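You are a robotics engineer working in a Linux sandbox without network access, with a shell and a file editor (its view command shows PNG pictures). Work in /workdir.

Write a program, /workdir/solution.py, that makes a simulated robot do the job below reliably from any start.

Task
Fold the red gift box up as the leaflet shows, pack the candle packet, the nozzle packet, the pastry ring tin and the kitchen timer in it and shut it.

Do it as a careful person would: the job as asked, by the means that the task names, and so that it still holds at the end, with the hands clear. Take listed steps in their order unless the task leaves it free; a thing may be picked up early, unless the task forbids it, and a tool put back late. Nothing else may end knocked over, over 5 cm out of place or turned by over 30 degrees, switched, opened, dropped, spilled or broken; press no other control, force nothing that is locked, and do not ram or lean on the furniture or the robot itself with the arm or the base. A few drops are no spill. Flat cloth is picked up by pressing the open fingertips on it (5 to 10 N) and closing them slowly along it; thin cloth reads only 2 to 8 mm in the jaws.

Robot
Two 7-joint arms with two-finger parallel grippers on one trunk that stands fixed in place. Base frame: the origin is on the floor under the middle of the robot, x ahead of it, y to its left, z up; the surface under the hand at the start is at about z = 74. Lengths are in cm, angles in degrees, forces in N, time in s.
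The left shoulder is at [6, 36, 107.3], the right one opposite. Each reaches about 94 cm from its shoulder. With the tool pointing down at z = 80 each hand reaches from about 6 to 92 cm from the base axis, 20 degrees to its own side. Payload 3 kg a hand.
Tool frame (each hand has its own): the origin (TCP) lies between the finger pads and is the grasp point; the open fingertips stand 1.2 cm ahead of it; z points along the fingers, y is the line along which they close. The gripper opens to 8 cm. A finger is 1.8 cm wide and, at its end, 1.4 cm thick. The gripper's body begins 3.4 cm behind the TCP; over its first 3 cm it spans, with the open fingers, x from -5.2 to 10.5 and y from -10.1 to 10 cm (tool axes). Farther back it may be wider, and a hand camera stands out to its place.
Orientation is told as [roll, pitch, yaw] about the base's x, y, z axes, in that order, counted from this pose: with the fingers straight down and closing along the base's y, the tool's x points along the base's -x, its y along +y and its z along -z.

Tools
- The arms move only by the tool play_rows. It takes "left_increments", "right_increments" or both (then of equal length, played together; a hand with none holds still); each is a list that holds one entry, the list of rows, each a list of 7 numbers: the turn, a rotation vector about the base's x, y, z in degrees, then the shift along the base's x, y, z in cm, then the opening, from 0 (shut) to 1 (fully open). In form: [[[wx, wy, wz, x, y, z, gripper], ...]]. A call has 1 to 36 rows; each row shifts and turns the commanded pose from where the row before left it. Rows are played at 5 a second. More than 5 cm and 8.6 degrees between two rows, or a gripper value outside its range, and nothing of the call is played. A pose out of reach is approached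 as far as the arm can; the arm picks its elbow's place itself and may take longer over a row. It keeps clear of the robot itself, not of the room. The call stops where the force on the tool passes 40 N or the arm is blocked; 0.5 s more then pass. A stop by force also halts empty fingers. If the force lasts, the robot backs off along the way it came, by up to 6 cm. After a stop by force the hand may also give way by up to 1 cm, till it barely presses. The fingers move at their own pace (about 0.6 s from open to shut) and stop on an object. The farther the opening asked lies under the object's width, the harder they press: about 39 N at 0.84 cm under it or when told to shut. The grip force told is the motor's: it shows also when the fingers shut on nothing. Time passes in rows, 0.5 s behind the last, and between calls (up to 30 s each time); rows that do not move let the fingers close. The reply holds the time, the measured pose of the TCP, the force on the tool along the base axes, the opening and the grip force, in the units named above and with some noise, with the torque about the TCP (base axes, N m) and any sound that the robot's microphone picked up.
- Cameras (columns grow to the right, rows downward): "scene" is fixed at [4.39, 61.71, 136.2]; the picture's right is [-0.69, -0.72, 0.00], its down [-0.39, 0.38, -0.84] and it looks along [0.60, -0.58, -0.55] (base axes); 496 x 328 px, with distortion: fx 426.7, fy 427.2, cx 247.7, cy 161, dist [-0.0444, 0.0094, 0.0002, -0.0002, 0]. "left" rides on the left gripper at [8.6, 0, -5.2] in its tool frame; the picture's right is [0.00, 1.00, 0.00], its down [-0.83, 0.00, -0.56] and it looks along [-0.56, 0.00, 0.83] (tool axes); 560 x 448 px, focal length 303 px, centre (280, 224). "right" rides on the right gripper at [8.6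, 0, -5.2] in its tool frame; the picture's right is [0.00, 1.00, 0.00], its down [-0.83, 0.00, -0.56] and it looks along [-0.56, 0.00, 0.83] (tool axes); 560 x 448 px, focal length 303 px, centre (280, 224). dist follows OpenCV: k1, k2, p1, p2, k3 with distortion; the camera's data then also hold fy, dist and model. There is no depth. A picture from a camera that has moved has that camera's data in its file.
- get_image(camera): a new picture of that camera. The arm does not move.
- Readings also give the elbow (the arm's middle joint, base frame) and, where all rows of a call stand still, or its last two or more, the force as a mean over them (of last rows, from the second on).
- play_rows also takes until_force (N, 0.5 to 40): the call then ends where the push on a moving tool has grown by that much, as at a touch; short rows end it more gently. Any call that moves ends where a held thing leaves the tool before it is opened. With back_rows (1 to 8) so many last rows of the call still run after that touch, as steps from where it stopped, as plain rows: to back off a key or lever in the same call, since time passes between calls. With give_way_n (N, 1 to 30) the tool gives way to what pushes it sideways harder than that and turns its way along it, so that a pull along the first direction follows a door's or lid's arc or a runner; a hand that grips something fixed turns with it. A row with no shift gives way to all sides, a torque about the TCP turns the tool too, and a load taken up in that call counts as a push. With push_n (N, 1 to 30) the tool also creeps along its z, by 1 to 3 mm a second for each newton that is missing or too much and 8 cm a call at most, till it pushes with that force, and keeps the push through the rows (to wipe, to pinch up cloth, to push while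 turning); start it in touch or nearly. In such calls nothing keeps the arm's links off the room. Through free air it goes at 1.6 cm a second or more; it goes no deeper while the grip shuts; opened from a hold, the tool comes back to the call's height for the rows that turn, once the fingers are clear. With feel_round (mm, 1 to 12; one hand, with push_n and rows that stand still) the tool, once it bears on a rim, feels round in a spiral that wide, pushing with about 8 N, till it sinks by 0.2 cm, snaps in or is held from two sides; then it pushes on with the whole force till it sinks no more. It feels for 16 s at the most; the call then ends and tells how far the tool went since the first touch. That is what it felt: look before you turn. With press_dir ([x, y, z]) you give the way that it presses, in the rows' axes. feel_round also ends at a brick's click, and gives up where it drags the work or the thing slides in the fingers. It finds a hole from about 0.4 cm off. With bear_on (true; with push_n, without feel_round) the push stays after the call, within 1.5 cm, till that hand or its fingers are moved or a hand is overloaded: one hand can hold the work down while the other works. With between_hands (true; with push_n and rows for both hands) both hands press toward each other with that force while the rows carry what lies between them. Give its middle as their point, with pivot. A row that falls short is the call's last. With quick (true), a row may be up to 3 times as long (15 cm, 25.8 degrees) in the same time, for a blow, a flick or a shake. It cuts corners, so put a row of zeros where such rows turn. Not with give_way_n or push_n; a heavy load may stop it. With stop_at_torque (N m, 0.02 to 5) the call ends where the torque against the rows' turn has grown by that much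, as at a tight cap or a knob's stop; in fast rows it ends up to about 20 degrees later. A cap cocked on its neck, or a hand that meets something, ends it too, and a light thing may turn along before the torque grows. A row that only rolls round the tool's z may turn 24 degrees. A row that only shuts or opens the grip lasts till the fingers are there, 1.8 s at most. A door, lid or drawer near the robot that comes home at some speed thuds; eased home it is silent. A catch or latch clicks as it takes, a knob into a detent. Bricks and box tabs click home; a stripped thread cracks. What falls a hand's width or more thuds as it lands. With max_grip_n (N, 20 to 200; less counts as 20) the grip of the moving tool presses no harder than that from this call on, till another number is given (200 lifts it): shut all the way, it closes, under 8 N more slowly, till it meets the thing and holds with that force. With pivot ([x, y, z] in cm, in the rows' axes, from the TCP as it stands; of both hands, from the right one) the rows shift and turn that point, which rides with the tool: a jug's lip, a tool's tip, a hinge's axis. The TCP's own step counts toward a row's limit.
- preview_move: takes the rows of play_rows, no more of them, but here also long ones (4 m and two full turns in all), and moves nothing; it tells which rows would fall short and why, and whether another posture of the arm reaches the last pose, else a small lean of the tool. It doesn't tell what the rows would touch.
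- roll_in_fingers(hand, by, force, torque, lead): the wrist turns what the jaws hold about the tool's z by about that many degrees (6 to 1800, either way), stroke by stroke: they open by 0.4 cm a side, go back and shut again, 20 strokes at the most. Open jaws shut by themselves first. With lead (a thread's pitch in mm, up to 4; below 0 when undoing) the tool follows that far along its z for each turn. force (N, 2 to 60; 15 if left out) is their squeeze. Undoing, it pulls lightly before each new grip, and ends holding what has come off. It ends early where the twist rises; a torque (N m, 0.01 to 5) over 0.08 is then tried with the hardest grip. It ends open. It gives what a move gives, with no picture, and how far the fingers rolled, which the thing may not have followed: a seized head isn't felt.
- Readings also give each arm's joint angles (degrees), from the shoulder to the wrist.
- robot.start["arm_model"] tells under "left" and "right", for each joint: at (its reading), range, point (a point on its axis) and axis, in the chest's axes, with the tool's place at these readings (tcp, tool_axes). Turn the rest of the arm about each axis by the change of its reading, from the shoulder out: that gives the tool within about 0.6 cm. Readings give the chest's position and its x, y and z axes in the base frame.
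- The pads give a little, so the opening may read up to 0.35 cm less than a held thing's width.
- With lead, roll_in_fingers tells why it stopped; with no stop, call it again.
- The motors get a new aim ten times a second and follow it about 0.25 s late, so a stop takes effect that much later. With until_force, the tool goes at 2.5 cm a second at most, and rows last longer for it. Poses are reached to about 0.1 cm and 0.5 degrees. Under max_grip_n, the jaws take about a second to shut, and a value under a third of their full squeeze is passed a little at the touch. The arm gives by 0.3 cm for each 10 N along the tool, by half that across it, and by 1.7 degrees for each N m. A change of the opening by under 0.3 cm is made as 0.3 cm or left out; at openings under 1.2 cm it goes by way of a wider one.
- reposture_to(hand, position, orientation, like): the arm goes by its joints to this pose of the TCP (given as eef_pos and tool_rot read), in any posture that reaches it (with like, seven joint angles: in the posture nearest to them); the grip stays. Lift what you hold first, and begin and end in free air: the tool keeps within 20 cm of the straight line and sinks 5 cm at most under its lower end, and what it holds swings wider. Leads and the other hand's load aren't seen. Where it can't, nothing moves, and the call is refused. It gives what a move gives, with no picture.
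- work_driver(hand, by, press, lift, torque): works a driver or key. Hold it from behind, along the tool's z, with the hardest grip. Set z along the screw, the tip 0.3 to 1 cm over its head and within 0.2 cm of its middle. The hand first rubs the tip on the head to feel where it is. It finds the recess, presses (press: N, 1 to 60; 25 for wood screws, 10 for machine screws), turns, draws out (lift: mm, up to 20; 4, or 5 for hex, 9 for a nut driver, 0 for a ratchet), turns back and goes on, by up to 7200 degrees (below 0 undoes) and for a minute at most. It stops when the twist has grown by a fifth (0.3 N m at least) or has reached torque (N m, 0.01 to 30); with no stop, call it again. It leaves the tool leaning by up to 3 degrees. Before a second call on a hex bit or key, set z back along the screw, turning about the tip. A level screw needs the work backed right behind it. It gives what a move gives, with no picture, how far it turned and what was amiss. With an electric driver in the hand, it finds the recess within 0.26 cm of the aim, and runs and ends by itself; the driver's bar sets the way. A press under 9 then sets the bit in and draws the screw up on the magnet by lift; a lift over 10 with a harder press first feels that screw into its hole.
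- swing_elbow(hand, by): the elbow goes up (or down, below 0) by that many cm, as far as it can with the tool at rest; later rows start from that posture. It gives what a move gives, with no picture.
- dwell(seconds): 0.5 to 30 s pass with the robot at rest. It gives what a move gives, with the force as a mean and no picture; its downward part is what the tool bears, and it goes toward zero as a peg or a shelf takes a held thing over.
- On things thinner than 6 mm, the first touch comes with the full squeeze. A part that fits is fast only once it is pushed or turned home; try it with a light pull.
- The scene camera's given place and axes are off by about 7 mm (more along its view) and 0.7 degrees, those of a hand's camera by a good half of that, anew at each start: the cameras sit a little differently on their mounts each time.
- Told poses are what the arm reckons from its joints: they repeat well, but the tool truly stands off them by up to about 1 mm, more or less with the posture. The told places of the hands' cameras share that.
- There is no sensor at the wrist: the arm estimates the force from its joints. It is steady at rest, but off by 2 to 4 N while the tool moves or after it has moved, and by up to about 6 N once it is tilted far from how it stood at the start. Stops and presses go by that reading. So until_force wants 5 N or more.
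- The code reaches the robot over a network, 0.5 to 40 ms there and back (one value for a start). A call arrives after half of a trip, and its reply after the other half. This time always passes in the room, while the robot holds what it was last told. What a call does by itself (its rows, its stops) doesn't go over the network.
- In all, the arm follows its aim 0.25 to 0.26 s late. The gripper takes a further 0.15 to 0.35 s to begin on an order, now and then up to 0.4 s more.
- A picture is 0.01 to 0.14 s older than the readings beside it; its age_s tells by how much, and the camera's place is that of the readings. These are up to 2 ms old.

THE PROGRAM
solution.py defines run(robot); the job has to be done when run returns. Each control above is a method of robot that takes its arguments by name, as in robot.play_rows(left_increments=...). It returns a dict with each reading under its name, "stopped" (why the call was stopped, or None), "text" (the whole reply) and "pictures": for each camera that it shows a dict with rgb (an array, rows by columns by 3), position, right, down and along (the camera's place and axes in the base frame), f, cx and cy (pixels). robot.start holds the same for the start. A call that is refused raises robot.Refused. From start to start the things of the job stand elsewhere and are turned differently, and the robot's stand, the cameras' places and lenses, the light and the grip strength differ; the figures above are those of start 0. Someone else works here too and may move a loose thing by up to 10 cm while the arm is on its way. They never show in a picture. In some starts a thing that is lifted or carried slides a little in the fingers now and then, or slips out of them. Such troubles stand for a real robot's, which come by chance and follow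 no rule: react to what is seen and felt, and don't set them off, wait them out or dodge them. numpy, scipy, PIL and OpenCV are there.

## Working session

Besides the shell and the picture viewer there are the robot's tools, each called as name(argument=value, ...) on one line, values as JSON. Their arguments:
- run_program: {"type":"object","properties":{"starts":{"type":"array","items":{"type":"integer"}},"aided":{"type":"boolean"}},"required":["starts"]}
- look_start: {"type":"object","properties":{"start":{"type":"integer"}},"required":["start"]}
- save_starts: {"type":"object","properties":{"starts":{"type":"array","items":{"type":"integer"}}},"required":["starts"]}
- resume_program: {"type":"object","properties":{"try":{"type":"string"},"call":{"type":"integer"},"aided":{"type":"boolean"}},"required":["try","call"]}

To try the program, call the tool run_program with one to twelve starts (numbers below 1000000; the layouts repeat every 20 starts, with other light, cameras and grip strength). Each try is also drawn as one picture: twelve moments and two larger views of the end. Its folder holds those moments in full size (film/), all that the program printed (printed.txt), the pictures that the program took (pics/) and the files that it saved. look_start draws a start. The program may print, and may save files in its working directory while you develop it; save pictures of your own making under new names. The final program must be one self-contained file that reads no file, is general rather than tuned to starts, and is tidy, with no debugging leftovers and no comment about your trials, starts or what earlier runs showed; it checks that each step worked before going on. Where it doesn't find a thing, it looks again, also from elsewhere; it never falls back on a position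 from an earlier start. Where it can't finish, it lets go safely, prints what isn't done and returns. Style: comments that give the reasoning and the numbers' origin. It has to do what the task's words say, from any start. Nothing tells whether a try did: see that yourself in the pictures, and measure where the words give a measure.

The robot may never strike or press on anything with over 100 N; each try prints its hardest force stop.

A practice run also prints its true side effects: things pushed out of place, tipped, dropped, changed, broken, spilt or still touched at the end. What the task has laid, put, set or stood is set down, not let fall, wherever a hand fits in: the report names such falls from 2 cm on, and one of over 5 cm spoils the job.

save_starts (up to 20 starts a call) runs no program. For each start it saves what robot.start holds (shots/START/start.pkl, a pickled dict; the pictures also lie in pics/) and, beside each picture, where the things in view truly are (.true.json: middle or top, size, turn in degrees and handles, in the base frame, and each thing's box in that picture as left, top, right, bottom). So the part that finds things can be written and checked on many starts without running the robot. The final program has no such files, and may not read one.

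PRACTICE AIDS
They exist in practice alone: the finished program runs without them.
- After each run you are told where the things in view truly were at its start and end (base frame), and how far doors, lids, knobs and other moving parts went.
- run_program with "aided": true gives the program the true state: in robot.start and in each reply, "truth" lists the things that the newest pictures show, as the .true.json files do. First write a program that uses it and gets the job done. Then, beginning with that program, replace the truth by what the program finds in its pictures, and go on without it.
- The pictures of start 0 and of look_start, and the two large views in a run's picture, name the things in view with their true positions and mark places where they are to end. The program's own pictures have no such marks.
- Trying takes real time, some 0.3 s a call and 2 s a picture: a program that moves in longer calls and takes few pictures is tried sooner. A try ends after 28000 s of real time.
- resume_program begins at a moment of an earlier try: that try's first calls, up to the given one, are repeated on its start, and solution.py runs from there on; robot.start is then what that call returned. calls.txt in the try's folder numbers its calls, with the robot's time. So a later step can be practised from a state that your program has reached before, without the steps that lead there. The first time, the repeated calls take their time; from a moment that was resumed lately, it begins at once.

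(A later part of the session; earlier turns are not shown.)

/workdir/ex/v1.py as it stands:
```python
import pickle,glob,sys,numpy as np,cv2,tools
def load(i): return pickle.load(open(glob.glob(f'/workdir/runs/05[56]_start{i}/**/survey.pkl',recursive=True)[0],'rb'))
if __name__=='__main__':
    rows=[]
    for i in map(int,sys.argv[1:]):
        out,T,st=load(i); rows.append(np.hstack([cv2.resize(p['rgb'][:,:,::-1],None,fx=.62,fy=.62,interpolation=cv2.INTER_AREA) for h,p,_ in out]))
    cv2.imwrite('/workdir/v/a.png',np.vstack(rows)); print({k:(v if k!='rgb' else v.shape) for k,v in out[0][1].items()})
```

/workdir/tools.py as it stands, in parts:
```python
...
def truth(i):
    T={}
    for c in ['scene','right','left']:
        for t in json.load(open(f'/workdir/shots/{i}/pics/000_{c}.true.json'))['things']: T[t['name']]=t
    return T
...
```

```bash
cd /workdir; cat ex/s4.py ex/s5.py ex/s6.py ex/s7.py ex/s8.py
```

```text
def unit(v): return v/np.linalg.norm(v)
def lidframe(g,t):
    """hinge point, direction and inner normal of the lid (box frame)"""
    c,s=cs(g+t); return A(0,-8.15-4.93*cs(g)[0],.15+4.93*cs(g)[1]),A(0,-c,s),A(0,s,c)
U=A(1,0,0)
def tooled(b,p,z,x,w,T=None):
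    x=unit(x-(x@z)*z); Q=np.c_[x,np.cross(z,x),z]
    if T is not None: p,Q=T[0]@p+T[1],T[0]@Q
    return (b.W(p),b.B@Q,w/8)
def on_wing(b,s,g,t,al,w,a=6.8,dep=2.9,tau=35,back=0,cam=1,T=None):
    H,e,n=lidframe(g,t); d=s*cs(al)[0]*U+cs(al)[1]*n; z=-(cs(tau)[0]*d+cs(tau)[1]*e)
    return tooled(b,H+s*7.18*U+a*e+dep*d-back*z,z,cam*e,w,T)
def on_flap(b,g,t,al,w,u=-2,dep=2.8,tau=35,back=0,cam=1):
    H,e,n=lidframe(g,t); d=cs(al)[0]*e+cs(al)[1]*n; z=-(cs(tau)[0]*d-cs(tau)[1]*U)
    return tooled(b,H+15.28*e+u*U+dep*d-back*z,z,cam*U,w)
def repost(b,h,pose,like):
    b.last=b.r.reposture_to(hand=h,position=[float(x) for x in pose[0]],orientation=[float(x) for x in Rot.from_matrix(pose[1]@R0).as_euler('xyz',degrees=True)],like=like); b.n+=1; b.sync(h)
def rolled(phi,down=0):
    R=rx(phi); c=A(0,-8.15,.15); return R,c-R@c-A(0,0,down)
def on_front(b,w,T=None,z=3.7,tau=-20,back=0,u=0):
    d=A(cs(tau)[1],0,-cs(tau)[0]); return tooled(b,A(u,7.81,z)-back*d,d,-U,w,T)
def up(pose,z): return (A(*pose[0][:2],74+z),*pose[1:])
def back_up(b,c,yaw):
    def pr(t): b.st(); b.angles(t)
    b.frame(); h='right'
    b.go(left=(A(45,20,100),R0,1),right=up(b.cmd[h],22))
    repost(b,h,b.pose((-14,-10,32),rz(0),1),[0,30,15,110,-10,55,10]); print(b.last['text']); b.look('right'); b.go(right=up(on_front(b,4,back=6),20))
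    b.go(right=[on_front(b,4,back=6),on_front(b,4)],step=3); b.sync(h)
    b.play({h:[on_front(b,0)]*3},max_grip_n=200); pr('pinched')
    b.go(right=[on_front(b,0,rolled(p,.15)) for p in np.linspace(0,50,11)]); pr('50')
    b.go(right=[on_front(b,0,rolled(p,.15)) for p in np.linspace(50,91,12)]); dwell(b,4); pr('91')
    b.go(right=[on_front(b,0,rolled(p,.1)) for p in np.linspace(91,0,20)]); pr('back')
    b.c=A(*c,74); b.B=rz(yaw); b.go(right=on_front(b,0,z=3.75),step=1.5,turn=4); pr('carried')
    b.play({h:[on_front(b,4)]*4}); b.go(right=on_front(b,4,back=7)); pr('let go')
def twist(b,P,over,name):
    b.go(right=P(0,4,0),step=2); b.sync('right'); b.st(); b.angles('at '+name)
    b.play({'right':[P(0,0,0)]*4}); b.st(); b.angles('pinched')
    b.go(right=[P(al,0,al/over) for al in np.linspace(0,over,22)]); dwell(b,4); b.st(); b.angles(name+' over')
    b.go(right=[P(al,0,k) for al,k in zip(np.linspace(over,50,10),np.linspace(1,0,10))]); b.play({'right':[P(50,4,0)]*4}); b.go(right=P(50,4,0,back=6),step=2); b.st(); b.angles(name+' rest')
def wings(b,over=102,which='nfp'):
    for name,P in (('near',lambda al,w,k,**kw:on_wing(b,-1,g,t,al,w,cam=-1,tau=65,a=11.8,dep=2.7,**kw)),
                   ('far',lambda al,w,k,**kw:on_wing(b,1,g,t,al,w,cam=1,tau=62,a=11.9,dep=2.7,**kw)),
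                   ('plap',lambda al,w,k,**kw:on_flap(b,g,t,al,w,u=0,tau=0,cam=-1,**kw))):
        if name[0] not in which: continue
        g,t=b.T['back wall']['now'],b.T['lid']['now']
        q=P(0,4,0,back=6); b.go(right=[up(b.cmd['right'],26),up(q,24),q]); twist(b,P,over,name)
def front_grip(b,w,z=3.7): return tooled(b,A(0,7.81,z),A(0,0,-1),-U,w)
def hold_front(b):
    b.go(right=b.pose((0,-22,30),rz(0),.5)); b.go(left=[up(front_grip(b,4),22),front_grip(b,4,9),front_grip(b,4)],step=3); b.sync('left'); b.play({'left':[front_grip(b,0)]*3})
def shift(b,c,yaw):
    b.c=A(*c,74); b.B=rz(yaw); b.go(left=front_grip(b,0,3.75),step=1.5,turn=4)
def gt(S):
    """back wall and lid crease angles when their sum is S"""
    g=np.interp(S,[33,60,90,120,135,150,180],[33,48,64,79,85,88,89]); return g,S-g
def wing_push(b,s,S,u,a=11.5,n=2.5,lam=32,w=0,fwd=0,spin=0):
    H,e,nn=lidframe(*gt(S)); z=-(cs(lam)[1]*s*U+A(0,0,cs(lam)[0])); x=s*U*cs(lam)[0]-A(0,0,cs(lam)[1])
    z,x=rx(spin)@z,rx(spin)@x
    return tooled(b,H+a*e+n*nn+s*u*U+A(0,fwd,0)+.9*x-1.2*z,z,x,w)
GOODS=(('kitchen timer',5.5,(-3.6,1.2),3.5),('nozzle packet',4.4,(3.3,1.7),4.1),('candle packet',4.2,(-3.1,-3.35),None),('pastry ring tin',5.3,(3.7,-2.8),None))
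def pack(b,first=0):
    h='left'; b.go(left=[up(b.cmd[h],20),(A(42,18,100),R0,1)]); b.look(h); b.frame()
    for name,w,(u,v),push in GOODS[first:]:
        t=b.T[name]; yaw=(t['yaw']+90)%180-90 if 'packet' in name else 0; g=min(1,(w+2)/8)
        P=lambda z,g:(A(*t['centre'][:2],74+z+1.2),rz(yaw)@R0,g)
        b.go(left=[P(12,g),P(4,g)]); b.sync(h); b.go(left=P(1.25,g),step=1.5); b.play({h:[P(1.25,0)]*3},max_grip_n=20); dwell(b,.5); b.st(name); f0=b.F(h)
        Q=lambda z,g,v=v:b.pose((u,v,z),np.eye(3),g)
        b.go(left=[P(7.5,0),Q(7.5,0),Q(4,0)]); dwell(b,.5); b.st('carried'); b.sync(h)
        b.go(left=Q(1.0,0),step=.4,until_force=5); b.st('down'); b.sync(h); p,R,_=b.cmd[h]; g=(b.last['left_grip_width']+.6)/8
        b.play({h:[(p,R,g)]*4}); b.go(left=(p+A(0,0,6),R,g),step=2)
        if push:
            v0=v-w/2-2; b.go(left=[Q(7,0,v0),Q(7,0,v0)]); b.go(left=[Q(1.2,0,v0),Q(1.2,0,push-w/2-1.4),Q(1.2,0,push-w/2-1.8),Q(7,0,push-w/2-1.8)],step=1)
        b.go(left=up(b.cmd[h],14)); print(name,b.L(b.T[name]['centre']),b.T[name]['yaw'],b.T[name]['tilt']); b.angles()
def behind(b,S,a=13,tau=52,dv=0,dz=0):
    H,e,n=lidframe(*gt(S)) if S>33 else lidframe(S,0)
    z=A(0,cs(tau)[1],-cs(tau)[0]); x=A(0,cs(tau)[0],cs(tau)[1])
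    return tooled(b,H+a*e-.15*n-.9*np.interp(S,[100,130],[1,0])*x-1.2*z+A(0,dv,dz),z,x,0)
def raise_lid(b,top=118):
    def pr(t): b.st(); b.angles(t)
    b.frame()
    b.go(left=[front_grip(b,3,16),front_grip(b,3,9),front_grip(b,3,4)],step=3); b.sync('left'); b.play({'left':[front_grip(b,0,4)]*3})
    b.go(right=[up(behind(b,14,dv=-7),24),behind(b,14,dv=-7),behind(b,14)]); pr('under')
    b.go(right=[behind(b,x) for x in np.linspace(14,80,12)]); pr('80')
    b.go(right=[behind(b,x) for x in np.linspace(80,top,10)]); dwell(b,4); pr('top')
    b.go(right=[behind(b,x) for x in np.linspace(top,50,14)]); pr('rest')
    b.play({'left':[front_grip(b,3,4)]*4}); b.go(left=front_grip(b,3,12),right=[behind(b,50,dv=-5),up(behind(b,50,dv=-5),30)]); pr('let go')
def lid_at(g,t,S):
    """the angles as the lid goes on from (g,t) to the sum S"""
    k=np.clip((125-S)/(125-g-t),0,1); a,c=gt(S); a0,c0=gt(g+t); return a+k*(g-a0),c+k*(t-c0)
def wing_pose(b,s,g,t,u,a=11.6,n=3.1,lam=32,dz=0,dv=0):
    H,e,nn=lidframe(g,t); z=-(cs(lam)[1]*s*U+A(0,0,cs(lam)[0])); x=s*U*cs(lam)[0]-A(0,0,cs(lam)[1])
    return tooled(b,H+a*e+n*nn+s*u*U+A(0,dv,dz)+.9*x-1.2*z,z,x,0)
def wings_in(b,u=7.0):
    def pr(t): b.st(); b.angles(t)
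    b.frame(); g,t=b.T['back wall']['now'],b.T['lid']['now']
    def both(L,**kw): b.go(left=[wing_pose(b,-1,*a,**k) for a,k in L],right=[wing_pose(b,1,*a,**k) for a,k in L],**kw)
    l,r=wing_pose(b,-1,g,t,12),wing_pose(b,1,g,t,12)
    repost(b,'right',up(wing_pose(b,1,g,t,16),30),[-46,28,43,113,-8,76,-155]); b.look('right'); g,t=b.T['back wall']['now'],b.T['lid']['now']; pr('seen'); b.go(right=[wing_pose(b,1,g,t,15),wing_pose(b,1,g,t,12)]); b.go(left=[b.pose((-17,6,20),rz(0),0),wing_pose(b,-1,g,t,16),wing_pose(b,-1,g,t,12)]); b.sync('left'); b.sync('right'); pr('beside')
    both([((g,t,u),dict(n=3.3))],step=.4); pr('squeezed')
    for SS in (np.linspace(g+t,100,9),np.linspace(100,128,8),np.linspace(128,146,7),np.linspace(146,164,7)):
        both([((*lid_at(g,t,S),u),dict(n=np.interp(S,[90,160],[3.3,2.8]),dz=-np.interp(S,[g+t,g+t+8,125,160],[0,.4,.4,0]))) for S in SS[1:]]); pr('S %d'%SS[-1])
    dwell(b,3); both([((*gt(164),10),dict(n=2.8)),((*gt(164),12),dict(n=2.8,dz=4))],step=.7); pr('released'); dwell(b,3); pr('later')
def lid_model(S): return (min(S,90.),max(0,S-90.)) if S<60 else (lambda g:(g,S-g))(np.interp(S,[60,75,100,114],[59,71,86,90]))
UP=A(0,0,1); VV=A(0,1,0)
def fork(b,S,ui=3.0,a=12.8,dv=0,tau=52,psi=0):
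    """open right hand: the front corner of the inner fingertip's pad edge lies on the lid at (ui,a)"""
    H,e,n=lidframe(*lid_model(S))
    z0=A(0,cs(tau)[1],-cs(tau)[0]); x=A(0,cs(tau)[0],cs(tau)[1]); y=cs(psi)[0]*U+cs(psi)[1]*z0; z=cs(psi)[0]*z0-cs(psi)[1]*U
    return tooled(b,H+a*e-.15*n+ui*U-.9*x+A(0,dv,0)+4*y-1.2*z,z,x,8)
S0=124
def straddle(b,S,uo,phi=52,d=1.3,psi=35,lift=0):
    H,e,n=lidframe(*lid_model(S)); T=rx((S0-S)*.6+8); x=T@VV; z0=T@-UP; y=cs(psi)[0]*U+cs(psi)[1]*z0; z=cs(psi)[0]*z0-cs(psi)[1]*U
    f=cs(phi)[0]*e+cs(phi)[1]*n; o=cs(phi)[1]*e-cs(phi)[0]*n
    p=H+15.28*e+(d-.9)*f+.15*o+(uo-8*cs(psi)[0])*U+lift*UP
    return tooled(b,p+4*y-1.2*z,z,x,8)
def near_tip(b,S,u,a=11.5,n=2.9,lam=35,tau=20,dz=0):
    H,e,nn=lidframe(*lid_model(S)); z0=A(0,-cs(tau)[1],-cs(tau)[0]); x=A(0,cs(tau)[0],-cs(tau)[1])
    y=cs(lam)[0]*U-cs(lam)[1]*z0; z=cs(lam)[0]*z0+cs(lam)[1]*U
    return tooled(b,H+a*e+n*nn-u*U-.9*x-1.4*y-1.2*z+A(0,0,dz),z,x,0)
def side_grip(b,w,back=0,tau=35):
    z=A(0,-cs(tau)[1],-cs(tau)[0]); return tooled(b,A(-7.65,3.5,3.2)-(1.2+back)*z,z,VV,w)
def backing(b,beta,tau=28,dv=0,dz=0):
    y=A(0,*cs(tau)); z=A(0,cs(tau)[1],-cs(tau)[0]); zf=5.23+(8*y[1]-.2)*np.tan(np.radians(beta))
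    return tooled(b,A(0,-8.35+dv,zf-8*y[2]+dz)+4*y-1.2*z,z,-U,8)
def flap_tip(b,v,z,tau=35):
    zz=A(0,-cs(tau)[1],-cs(tau)[0]); x=A(0,cs(tau)[0],-cs(tau)[1]); return tooled(b,A(0,v,z)+.9*x-1.2*zz,zz,x,0)
def close1(b):
    def pr(t): b.st(); b.angles(t)
    b.frame(); phi=b.T['lid flap']['now']
    b.go(left=[side_grip(b,3,14),side_grip(b,3,5),side_grip(b,3)],step=3); b.sync('left'); b.play({'left':[side_grip(b,0)]*3})
    b.go(right=[up(fork(b,14,dv=-7),24),fork(b,14,dv=-7),fork(b,14)])
    b.go(right=[fork(b,x) for x in np.linspace(14,S0,26)]); pr('top')
    b.go(right=[fork(b,S0,4.2,13.5,tau=25,psi=15),fork(b,S0,3.9,15.3,tau=0,psi=29),straddle(b,S0,10.8,phi)],step=.7,turn=5); dwell(b,3); pr('on flap')
    b.play({'left':[side_grip(b,3)]*4}); b.go(left=side_grip(b,3,4)); pr('let go')
    p,R,g=b.cmd['left']; b.go(left=[(p-4*b.B@U,R,g),near_tip(b,S0,14,n=5,dz=-2),near_tip(b,S0,10.8,a=12.2)]); b.sync('left'); pr('beside')
    b.go(left=near_tip(b,S0,8.6,a=12.2),right=straddle(b,S0,8.6,phi),step=.3); pr('half')
    b.go(left=near_tip(b,S0,7.1,a=12.2),right=straddle(b,S0,7.1,phi),step=.3); pr('squeezed')
    for SS in (np.linspace(S0,138,8),np.linspace(138,148,8)):
        b.go(left=[near_tip(b,S,7.1,a=12.2) for S in SS],right=[straddle(b,S,7.1,phi) for S in SS]); pr('S %d'%SS[-1])
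    b.go(left=near_tip(b,148,9.5,a=12.2),right=straddle(b,148,9.5,phi),step=.4); pr('wings free')
    b.go(left=near_tip(b,148,14,dz=3),right=straddle(b,148,9.5,phi,lift=5),step=.7); pr('lifted'); dwell(b,4); pr('later')
def close2(b):
    def pr(t): b.st(); b.angles(t)
    b.frame(); be=180-b.T['back wall']['now']-b.T['lid']['now']
    b.go(left=[flap_tip(b,14,14),flap_tip(b,12,7)],right=[backing(b,be,dv=-2,dz=6),backing(b,be,dv=-1.5,dz=1)]); b.sync('right')
    b.go(right=[backing(b,be,dv=-1),backing(b,19,dv=-.3),backing(b,18)],step=.4); pr('18')
    b.go(left=[flap_tip(b,10.5,7.6),flap_tip(b,8.5,6.9),flap_tip(b,6.8,6.7)],step=.4); pr('flap in')
    b.go(right=backing(b,12),left=flap_tip(b,6.95,6.45),step=.15); pr('12')
    b.go(left=[flap_tip(b,9,6.8),flap_tip(b,12,12)],step=1); pr('left off')
    b.go(right=backing(b,-3),step=.2,until_force=25); pr('down'); print(b.last['text'][:200]); dwell(b,4); b.sync('right')
    p,R,g=b.cmd['right']; b.go(right=(p+b.B@A(0,-2,5),R,g),step=1); pr('free'); dwell(b,10); pr('later')
def near_tip(b,S,u,a=11.5,n=2.9,lam=30,tau=-25,dz=0):
    H,e,nn=lidframe(*lid_model(S)); z0=A(0,-cs(tau)[1],-cs(tau)[0]); y=A(0,cs(tau)[0],-cs(tau)[1])
    x=-cs(lam)[0]*U+cs(lam)[1]*z0; z=cs(lam)[0]*z0+cs(lam)[1]*U
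    return tooled(b,H+a*e+n*nn-u*U+.9*x-1.4*y-1.2*z+A(0,0,dz),z,x,0)
def straddle(b,S,uo,phi=52,d=.8,a=11.6,n=2.9,lift=0):
    H,e,nn=lidframe(*lid_model(S)); f=cs(phi)[0]*e+cs(phi)[1]*nn; o=cs(phi)[1]*e-cs(phi)[0]*nn
    z0=rx((S0-S)*.6+5)@-UP; Pi=H+15.28*e+d*f+.15*o; sh=0*U
    for _ in range(3):
        D=H+a*e+n*nn-sh-Pi; D[0]=0; D[0]=np.sqrt(64-D@D); y=D/8; z=unit(z0-(z0@y)*y); x=np.cross(y,z); x*=np.sign(x[1]); sh=.9*x
    p=Pi+(uo-D[0]+abs(sh[0]))*U+lift*UP
    return tooled(b,p+4*y-1.2*z,z,x,8)
def straddle(b,S,uo,phi=52,lift=0):
    H,e,n=lidframe(*lid_model(S)); T=rx((S0-S)*.5); psi=29; x=T@VV; z0=T@-UP; y=cs(psi)[0]*U+cs(psi)[1]*z0; z=cs(psi)[0]*z0-cs(psi)[1]*U
    p=H+15.28*e-.15*z0+(uo-8*cs(psi)[0])*U+lift*UP
    return tooled(b,p+4*y-1.2*z,z,x,8)
def root(b,g,dz=0,lam=30):
    c,s=cs(g); return b.pose((0,-8.15-6.9*c+.6*s,.15+6.9*s+.6*c+dz),lean('left',lam),1)
def crease(b,h,s,hinge,L,v,a0,over,back=86):
    R=lean(h,13); r0=L-.8
    P=lambda r,z,k=1:b.pose((s*(hinge+r),v,z),R,1,(0,4*s*SG[h]*k,1.2))
    def at(a):
        c,n=cs(a); return P(L*c+.15*n,.15+L*n-.9) if a<=85 else P(r0*c+.15*n,.15+r0*n-.15*c)
    z0=L*cs(a0)[1]-.75
    b.go(**{h:[P(L+.7,8),P(L+.7,z0)]},step=3); b.sync(h)
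    b.play({h:b.via(h,[at(a0)],step=.5)+[at(a) for a in np.linspace(a0,90,8)]+[at(a) for a in np.linspace(90,over,14)[1:]]}); dwell(b,5); b.st(); b.angles('over %d'%over)
    b.play({h:[at(a) for a in np.linspace(over,80,9)[1:]]}); b.go(**{h:P(3,r0)},step=1); b.angles('rest')
    x=L*cs(back)[0]-.15; b.go(**{h:P(x-2,r0,-1)},step=2); b.go(**{h:[P(x,L-.6,-1),P(x,L-.6,-1),P(x-2,L-.6,-1),P(x-2,8,-1)]},step=.7); b.angles('set')
def stand_wings(b):
    def pr(t): b.st(); b.angles(t)
    repost(b,'right',b.pose((4,-30,28),lean('right',10),1),[65,-40,-73,137,-43,65,-86]); b.play({'left':[front_grip(b,4)]*4}); b.go(left=front_grip(b,4,12)); b.frame()
    b.go(left=[up(root(b,55),14),root(b,55)]); b.sync('left')
    b.go(left=[root(b,g) for g in np.linspace(55,3,14)]); pr('low'); b.go(left=root(b,0,-.8),step=.3,until_force=8); b.sync('left')
    b.play({'left':[b.cmd['left']]*6},push_n=24,bear_on=True,press_dir=[0,0,-1]); pr('held')
    b.go(right=b.pose((0,-26,14),lean("right",10),1))
    crease(b,'right',1,7.18,4.02,-23.6,45,165); crease(b,'right',-1,7.18,4.02,-23.6,45,165)
    b.go(right=b.pose((0,-30,24),RR,1)); p,R,g=b.cmd['left']; b.go(left=(p+A(0,0,2),R,g),step=2.5); b.sync('left'); b.go(left=[root(b,55),up(root(b,55),16)],step=1); pr('released')
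    b.go(left=[b.pose((0,2,16),RL,0),b.pose((0,2,2),RL,0),b.pose((0,2,12),RL,0)],step=2); pr('flat')
def finger(b,p,tau,w,k=1.,u=0):
    """right hand, jaws in the v-z plane, leaning back by tau; p is met by the front finger's end, k from its pad (0) to its back (1)"""
    y=A(0,*cs(tau)); z=A(0,cs(tau)[1],-cs(tau)[0])
    return tooled(b,p+u*U-(w/2+1.4*k)*y-1.2*z,z,-U,w)
def lifter(b,S,dv=0,tau=30):
    H,e,n=lidframe(*lid_model(S)); z=A(0,cs(tau)[1],-cs(tau)[0]); C=H+15.28*e-.15*n+A(0,dv,0)
    if S<=60: return finger(b,C+np.interp(S,[34,55],[.7,1.5])*z,tau,0)
    return finger(b,C-1.5*e,tau,np.interp(S,[70,110],[0,8]))
def on_lid(b,S,a,tau,k=1.):
    H,e,n=lidframe(*lid_model(S)); return finger(b,H+a*e-.15*n,tau,8,k)
def flap_root(b,S,tau=0):
    H,e,n=lidframe(*lid_model(S)); return finger(b,H+15.28*e+.15*UP,tau,8,.5)
def close3(b,ql,qr):
    def pr(t): b.st(); b.angles(t)
    b.go(left=[b.pose((-12,6,26),rz(0),.4)]); repost(b,'left',side_grip(b,3,16),ql)
    b.go(left=[side_grip(b,3,14),side_grip(b,3,5),side_grip(b,3)],step=3); b.sync('left'); b.play({'left':[side_grip(b,0)]*3})
    repost(b,'right',up(lifter(b,14,dv=-5),24),qr)
    b.go(right=[lifter(b,14,dv=-5),lifter(b,14,dv=-1)]); pr('under')
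    b.go(right=[lifter(b,x) for x in np.linspace(14,70,14)]); pr('70')
    b.go(right=[lifter(b,x) for x in np.linspace(70,124,14)]); pr('top')
    b.go(right=[on_lid(b,124,14.5,10),on_lid(b,124,15.2,0),flap_root(b,124)],step=.7,turn=5); pr('on flap')
    b.play({'left':[side_grip(b,3)]*4}); b.go(left=[side_grip(b,3,5),flap_tip(b,20,10)]); pr('let go')
    b.go(right=[flap_root(b,S) for S in np.linspace(124,143,14)]); pr('143')
    close3b(b)
def close3b(b):
    def pr(t): b.st(); b.angles(t)
    b.go(right=[flap_root(b,143,t) for t in np.linspace(0,29,8)]); pr('tilted')
    b.go(right=[on_lid(b,143,15.28,29),on_lid(b,143,8.9,28)],step=.5); pr('slid')
    b.go(right=[on_lid(b,S,8.9,28) for S in np.linspace(143,152,5)]+[on_lid(b,S,7.5,28,0) for S in np.linspace(152,160,5)]+[backing(b,18)]); pr('backing')
def close4(b):
    def pr(t): b.st(); b.angles(t)
    b.go(left=[flap_tip(b,12,8)]); b.sync('left')
    b.go(left=[flap_tip(b,10.5,7.6),flap_tip(b,8.5,6.9),flap_tip(b,6.8,6.7)],step=.4); pr('flap in')
    b.go(right=backing(b,12),left=flap_tip(b,6.95,6.45),step=.15); pr('12')
    b.go(left=[flap_tip(b,9,6.8),flap_tip(b,12,12)],step=1); pr('left off')
    b.go(right=backing(b,-3),step=.2,until_force=25); pr('down'); print(b.last['text'][:200]); dwell(b,4); b.sync('right')
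    p,R,g=b.cmd['right']; b.go(right=(p+b.B@A(0,-2,5),R,g),step=1); pr('free'); dwell(b,10); pr('later')
```

```bash
cd /workdir; cat fake.py ex/plan.py ex/t6.py mk.sh tools.py mont.py
```

```text
"""kinematic stand-in for the robot: reach, joint limits and arm clearance of a program, without physics"""
import numpy as np, sys, tools
from scipy.spatial.transform import Rotation as Rot
R0=np.diag([-1.,1,-1])
exec(open('/workdir/ex/arms.py').read())
def rod(a,t):
    K=np.array([[0,-a[2],a[1]],[a[2],0,-a[0]],[-a[1],a[0],0]]); return np.eye(3)+np.sin(t)*K+(1-np.cos(t))*K@K
class Arm:
    def __init__(s,m):
        s.at=np.array(m['at']); s.q=s.at.copy(); s.P=np.array(m['point'])+[0,0,107.3]; s.a=np.array(m['axis']); s.a/=np.linalg.norm(s.a,axis=1)[:,None]
        s.t=np.array(m['tcp'])+[0,0,107.3]; s.R=Rot.from_matrix(np.array(m['tool_axes']).T).as_matrix(); s.rg=np.array(m['range'])
    def fk(s,q):
        R=np.eye(3); t=np.zeros(3); P=[];Ax=[]
        for i in range(7):
            P.append(R@s.P[i]+t); Ax.append(R@s.a[i]); Q=rod(s.a[i],np.radians(q[i]-s.at[i])); t=t+R@(s.P[i]-Q@s.P[i]); R=R@Q
        p=R@s.t+t; P=np.array(P); Ax=np.array(Ax)
        return p,R@s.R,np.vstack([np.cross(Ax,p-P).T/30,Ax.T]),P,Ax
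    def ik(s,p,R,it=12):
        for k in range(it):
            a,Q,J,_,_=s.fk(s.q); e=np.r_[(p-a)/30,Rot.from_matrix(R@Q.T).as_rotvec()]
            if np.linalg.norm(e)<3e-4: break
            e*=min(1,.08/np.linalg.norm(e)); free=np.ones(7)
            for _ in range(3):
                Jf=J*free; d=np.degrees(Jf.T@np.linalg.solve(Jf@Jf.T+1e-4*np.eye(6),e)); bad=(s.q+d<s.rg[:,0])|(s.q+d>s.rg[:,1])
                if not (bad&(free>0)).any(): break
                free[bad]=0
            s.q=np.clip(s.q+d,*s.rg.T)
        return np.linalg.norm(e[:3])*30+np.linalg.norm(e[3:])*20
    def elbow(s): return s.fk(s.q)[3][3]
    def swing(s,by,out):
        p,R,*_=s.fk(s.q); z=s.elbow()[2]+by
        for k in range(400):
            _,_,J,P,Ax=s.fk(s.q); n=np.linalg.svd(J)[2][-1]; v=np.cross(Ax[:3],P[3]-P[:3]).T@n[:3]
            if v[1]*out*by>0: n=-n
            s.q=s.q+n*1.0; s.ik(p,R)
            if (s.elbow()[2]-z)*np.sign(by)>0: break
class Fake:
    class Refused(Exception): pass
    def __init__(s,i,quiet=True):
        s.st=tools.start(i); s.arm={h:Arm(s.st['arm_model'][h]) for h in ('left','right')}; s.g={h:1. for h in s.arm}; s.t=0; s.n=0; s.worst=(99,); s.log=[]
        s.truth=list(tools.truth(i).values()); s.cmd={h:a.fk(a.q)[:2] for h,a in s.arm.items()}
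        s.start=dict(s.st,**s.reply()); s.start['pictures']=s.st['pictures']
    def reply(s,stop=None):
        o={'clock':round(s.t,1),'stopped':stop,'text':'','truth':s.truth if s.n==0 else None,'pictures':{'left':None,'right':None,'scene':None}}
        for h,a in s.arm.items():
            p,R,_,P,_=a.fk(a.q); o.update({h+'_eef_pos':list(p),h+'_tool_rot':list(Rot.from_matrix(R@R0).as_euler('xyz',degrees=True)),h+'_ft_force':[0,0,0],h+'_torque':[0,0,0],h+'_grip_width':8*s.g[h],h+'_gripper_force':0,h+'_joint angles':np.round(a.q,1).tolist(),h+'_elbow':np.round(P[3],1).tolist()})
        return o
    def play_rows(s,left_increments=None,right_increments=None,until_force=None,**kw):
        s.n+=1; rows={h:v[0] for h,v in (('left',left_increments),('right',right_increments)) if v}; stop=None; worst=(99,); err={h:0 for h in rows}; lim={h:99 for h in s.arm}
        for i in range(len(list(rows.values())[0])):
            for h,v in rows.items():
                r=np.array(v[i]); p,R=s.cmd[h]
                assert np.linalg.norm(r[3:6])<=5.001 and np.linalg.norm(r[:3])<=8.601 and 0<=r[6]<=1,(s.n,r)
                p,R=p+r[3:6],Rot.from_rotvec(r[:3],degrees=True).as_matrix()@R; s.g[h]=r[6]
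                if until_force and (p+R[:,2]*1.2)[2]<74.2: stop='force'
                s.cmd[h]=(p,R); err[h]=max(err[h],s.arm[h].ik(p,R))
            s.t+=.2; worst=min(worst,clearance(s.reply())); lim={h:min(lim[h],float(np.min(np.minimum(a.q-a.rg[:,0],a.rg[:,1]-a.q)))) for h,a in s.arm.items()}
            if stop: break
        s.t+=.5; s.log.append((s.n,worst,err,lim))
        return s.reply(stop)
    def swing_elbow(s,hand,by):
        s.n+=1; s.arm[hand].swing(by,1 if hand=='left' else -1); return s.reply()
    def reposture_to(s,hand,position,orientation,like):
        s.n+=1; a=s.arm[hand]; q0=a.q.copy(); a.q=np.array(like,float); p=np.array(position); R=Rot.from_euler('xyz',orientation,degrees=True).as_matrix()@R0
        e=a.ik(p,R,200); q1=a.q.copy(); worst=(99,)
        for k in np.linspace(0,1,12): a.q=q0+(q1-q0)*k; worst=min(worst,clearance(s.reply()))
        s.cmd[hand]=(p,R); s.t+=3; s.log.append((s.n,worst,{hand:e},{h:float(np.min(np.minimum(a.q-a.rg[:,0],a.rg[:,1]-a.q))) for h,a in s.arm.items()})); return s.reply()
    def put(s,hand,q): a=s.arm[hand]; a.q=np.array(q,float); s.cmd[hand]=a.fk(a.q)[:2]; s.start.update(s.reply())
    def dwell(s,seconds): s.n+=1; s.t+=seconds; return s.reply()
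    def get_image(s,camera): s.n+=1; return s.reply()
    def report(s,lim=3,jl=2):
        for n,w,e,m in s.log:
            if w[0]<lim or max(e.values())>.3 or min(m.values())<jl: print('  call',n,'clear',w,'short',{h[0]:round(v,1) for h,v in e.items()},'limit',{h[0]:round(v) for h,v in m.items()})
        print('calls',s.n,'time',round(s.t))
if __name__=='__main__':
    G={}; exec(open(sys.argv[1]).read(),G)
    for i in map(int,sys.argv[2:]):
        f=Fake(i); print('== start',i); G['run'](f); f.report()
import tools,sys,fake
exec(''.join(open('/workdir/ex/%s.py'%f).read()+'\n' for f in 'lib arms kin s2 s3 s4'.split()))
st=tools.start(9); arm={h:Arm(st['arm_model'][h],A(0,0,107.3)) for h in ('left','right')}
class B(Bot):
    def __init__(s,c,yaw): s.c=A(*c,74); s.B=rz(yaw)
def reading(qs):
    o={}
    for h,q in qs.items():
        p,R,P,_=arm[h].fk(q[None]); o.update({h+'_joint angles':q,h+'_eef_pos':p[0],h+'_tool_rot':Rot.from_matrix(R[0]@R0).as_euler('xyz',degrees=True)})
    return o
def best(h,poses,other=None,tag='',n=4):
    a=arm[h]; q=a.postures(poses[0],300)
    if not len(q): print(tag,'--'); return
    Q,m=a.follow(q,poses); el=np.array([a.fk(x)[2][:,3] for x in Q]); m=np.where((el[:,:,2].min(0)>92)&(Q[:,:,5].min(0)>0),m,-99); seen=[]
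    for i in np.argsort(-m):
        if m[i]<3 or len(seen)>=n: break
        if any(abs(Q[0,i]-s).max()<25 for s in seen): continue
        seen.append(Q[0,i]); cl=min(clearance(reading({h:x,OTHER[h]:other}))[0] for x in Q[::2,i]) if other is not None else 0
        print(tag,'margin %.0f clear %.0f'%(m[i],cl),Q[0,i].round().astype(int).tolist(),'->',Q[-1,i].round().astype(int).tolist(),'elbow',el[0,i].round())
def near(h,pose,like): return arm[h].ik(A(*like)[None],*pose[:2],60)[0][0]
exec(open('/workdir/ex/plan.py').read()); exec(open('/workdir/ex/s5.py').read())
def cands(h,poses,k=7):
    a=arm[h]; q=a.postures(poses[0],120)
    if not len(q): return []
    Q,m=a.follow(q,poses); el=np.array([a.fk(x)[2][:,3] for x in Q]); m=np.where((el[:,:,2].min(0)>95)&(Q[:,:,5].min(0)>0),m,-99); out=[]
    for i in np.argsort(-m):
        if m[i]<8 or len(out)>=k: break
        if any(np.linalg.norm(el[0,i]-o[2])<5 for o in out): continue
        out.append((m[i],Q[:,i],el[0,i]))
    return out
def pair(PL,PR):
    L,R=cands('left',PL),cands('right',PR); best=(-99,)
    for l in L:
        for r in R:
            cl=min(clearance(reading({'left':x,'right':y}))[0] for x,y in zip(l[1][::2],r[1][::2])); sc=min(l[0]/3,r[0]/3,cl)
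            if sc>best[0]: best=(sc,'mL %.0f mR %.0f clear %.1f elbowL %s elbowR %s'%(l[0],r[0],cl,l[2].round(),r[2].round()),l[1][0].round(),r[1][0].round())
    return best if L and R else (0,'L %d R %d'%(len(L),len(R)))
if __name__=='__main__':
  for c in ((46,-27),(52,-27),(48,-15)):
    for yaw,sl in ((-30,-1),(-10,-1),(12,-1),(12,1),(30,1),(50,1),(70,1)):
        b=B(c,yaw); SS=np.linspace(70,165,9)
        print(c,yaw,sl,*pair([wing_push(b,sl,S,7.3) for S in SS],[wing_push(b,-sl,S,7.3) for S in SS])[1:2])
cat ex/lib.py ex/arms.py "$@" > solution.py
import json,pickle,numpy as np,cv2
def start(i): return pickle.load(open(f'/workdir/shots/{i}/start.pkl','rb'))
def truth(i):
    T={}
    for c in ['scene','right','left']:
        for t in json.load(open(f'/workdir/shots/{i}/pics/000_{c}.true.json'))['things']: T[t['name']]=t
    return T
def proj(p,P):
    d=np.asarray(P,float)-p['position']
    z=d@np.asarray(p['along']); x=d@np.asarray(p['right'])/z; y=d@np.asarray(p['down'])/z
    if 'dist' in p and p['dist'] is not None:
        k1,k2,p1,p2,k3=p['dist']; r=x*x+y*y; g=1+k1*r+k2*r*r+k3*r**3
        x,y=x*g+2*p1*x*y+p2*(r+2*x*x),y*g+p1*(r+2*y*y)+2*p2*x*y
    return np.stack([p['cx']+p['f']*x,p['cy']+p.get('fy',p['f'])*y],-1)
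def loadpic(path):
    p=json.load(open(path.replace('.png','.json')))
    p={k:(np.array(v) if isinstance(v,list) else v) for k,v in p.items()}
    p['rgb']=cv2.imread(path)[:,:,::-1].copy(); return p
import sys,cv2,numpy as np,glob,os
# usage: mont.py out cols scale files...
out,cols,sc=sys.argv[1],int(sys.argv[2]),float(sys.argv[3]); fs=sys.argv[4:]
ims=[]
for f in fs:
    im=cv2.imread(f); 
    if im.shape[:2]!=(448,560):
        k=min(448/im.shape[0],560/im.shape[1]); im=cv2.resize(im,None,fx=k,fy=k); c=np.zeros((448,560,3),np.uint8); c[:im.shape[0],:im.shape[1]]=im[:448,:560]; im=c
    im=cv2.resize(im,None,fx=sc,fy=sc,interpolation=cv2.INTER_AREA if sc<1 else cv2.INTER_CUBIC)
    cv2.putText(im,os.path.basename(f)[:-4],(4,16),0,.55,(0,255,255),2); ims.append(im)
while len(ims)%cols: ims.append(np.zeros_like(ims[0]))
cv2.imwrite(out,np.vstack([np.hstack(ims[i:i+cols]) for i in range(0,len(ims),cols)]))
```

```bash
cd /workdir; cat ex/v3.py; python - <<'E'
import tools
for i in range(20):
    T=tools.truth(i)
    if i==0: print([k for k in T if not k.startswith('red')]); print({k:v for k,v in T.items() if 'leaflet' in k or 'tray' in k})
    f=lambda n:[ (t.get('centre') or t.get('top'))[:2]+[t.get('yaw')] for k,t in T.items() if n in k]
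    print(i,f('leaflet'),f('tray'),f('shirt'),f('table'))
E
```

```text
exec(open('/workdir/ex/v2.py').read().split("if __name__")[0])
rows=[]
for i in (0,2,4,8,9,6):
    b,b2,m,q,views,T=cal(i); xx,yy=np.meshgrid(np.arange(100,15,-.5),np.arange(55,-70,-.5),indexing='ij'); P=np.dstack([xx,yy,xx*0+74]); ims=[]
    for v in (views['left'][0],views['right'][0],views['left'][1],views['right'][1]):
        px=v.project(P); im=np.nan_to_num(v.sample(v.rgb,px)); red=v.sample(v.red.astype(np.float32),px)>.5
        ring=(cv2.dilate(red.astype(np.uint8),np.ones((13,13)))>0)&~(cv2.dilate(red.astype(np.uint8),np.ones((5,5)))>0)&(im[...,1]>0)
        L=np.log(cv2.GaussianBlur(im,(0,0),1)+1); f=np.dstack([L[...,1],L[...,0]-L[...,1],L[...,2]-L[...,1]]); f-=np.median(f[ring],0)
        ims.append(np.clip(128+f*[130,900,900],0,255)[:,:,[2,0,1]])
    rows.append(np.hstack(ims))
cv2.imwrite('/workdir/v/a.png',np.vstack(rows).astype(np.uint8))
['candle packet', 'nozzle packet', 'pastry ring tin', 'kitchen timer', 'white goods tray']
{'white goods tray': {'name': 'white goods tray', 'centre': [60.2, 25.0, 74.6], 'size': [17.5, 27.0, 1.2], 'yaw': 140.0, 'tilt': 0, 'foot_top_z': [74.0, 75.2], 'box': [3, 0, 290, 254]}}
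0 [] [[60.2, 25.0, 140.0]] [] []
1 [[76.4, -24.2, -79.0]] [[62.1, 11.8, 102.0]] [[71.5, 34.9, None]] []
2 [] [] [] []
3 [] [] [] []
4 [] [[44.6, 21.4, -176.0]] [] []
5 [] [[65.6, 17.0, 91.0]] [] []
6 [] [] [] []
7 [] [[51.5, 27.0, -26.0]] [] []
8 [[79.4, -13.8, -83.0]] [[47.9, 13.2, -90.0]] [[71.5, 39.9, None]] []
9 [] [[50.0, 21.2, -173.0]] [] []
10 [] [] [] []
11 [] [[50.9, 2.2, -20.0]] [] []
12 [] [[58.2, 8.6, 71.0]] [] []
13 [] [[63.6, 2.2, -109.0]] [] []
14 [[81.0, -18.8, -79.0]] [[50.5, 8.3, 81.0]] [] []
15 [] [[52.5, 32.4, 159.0]] [] []
16 [[90.4, -26.7, -86.0]] [] [] []
17 [] [[57.9, 3.1, -90.0]] [] []
18 [[77.0, -9.8, -95.0]] [] [] []
19 [[84.8, -21.6, -85.0]] [] [] []
```

```bash
cd /workdir; python ex/v1.py 0 3 5 8 >/dev/null
```

```text
(no output)
```

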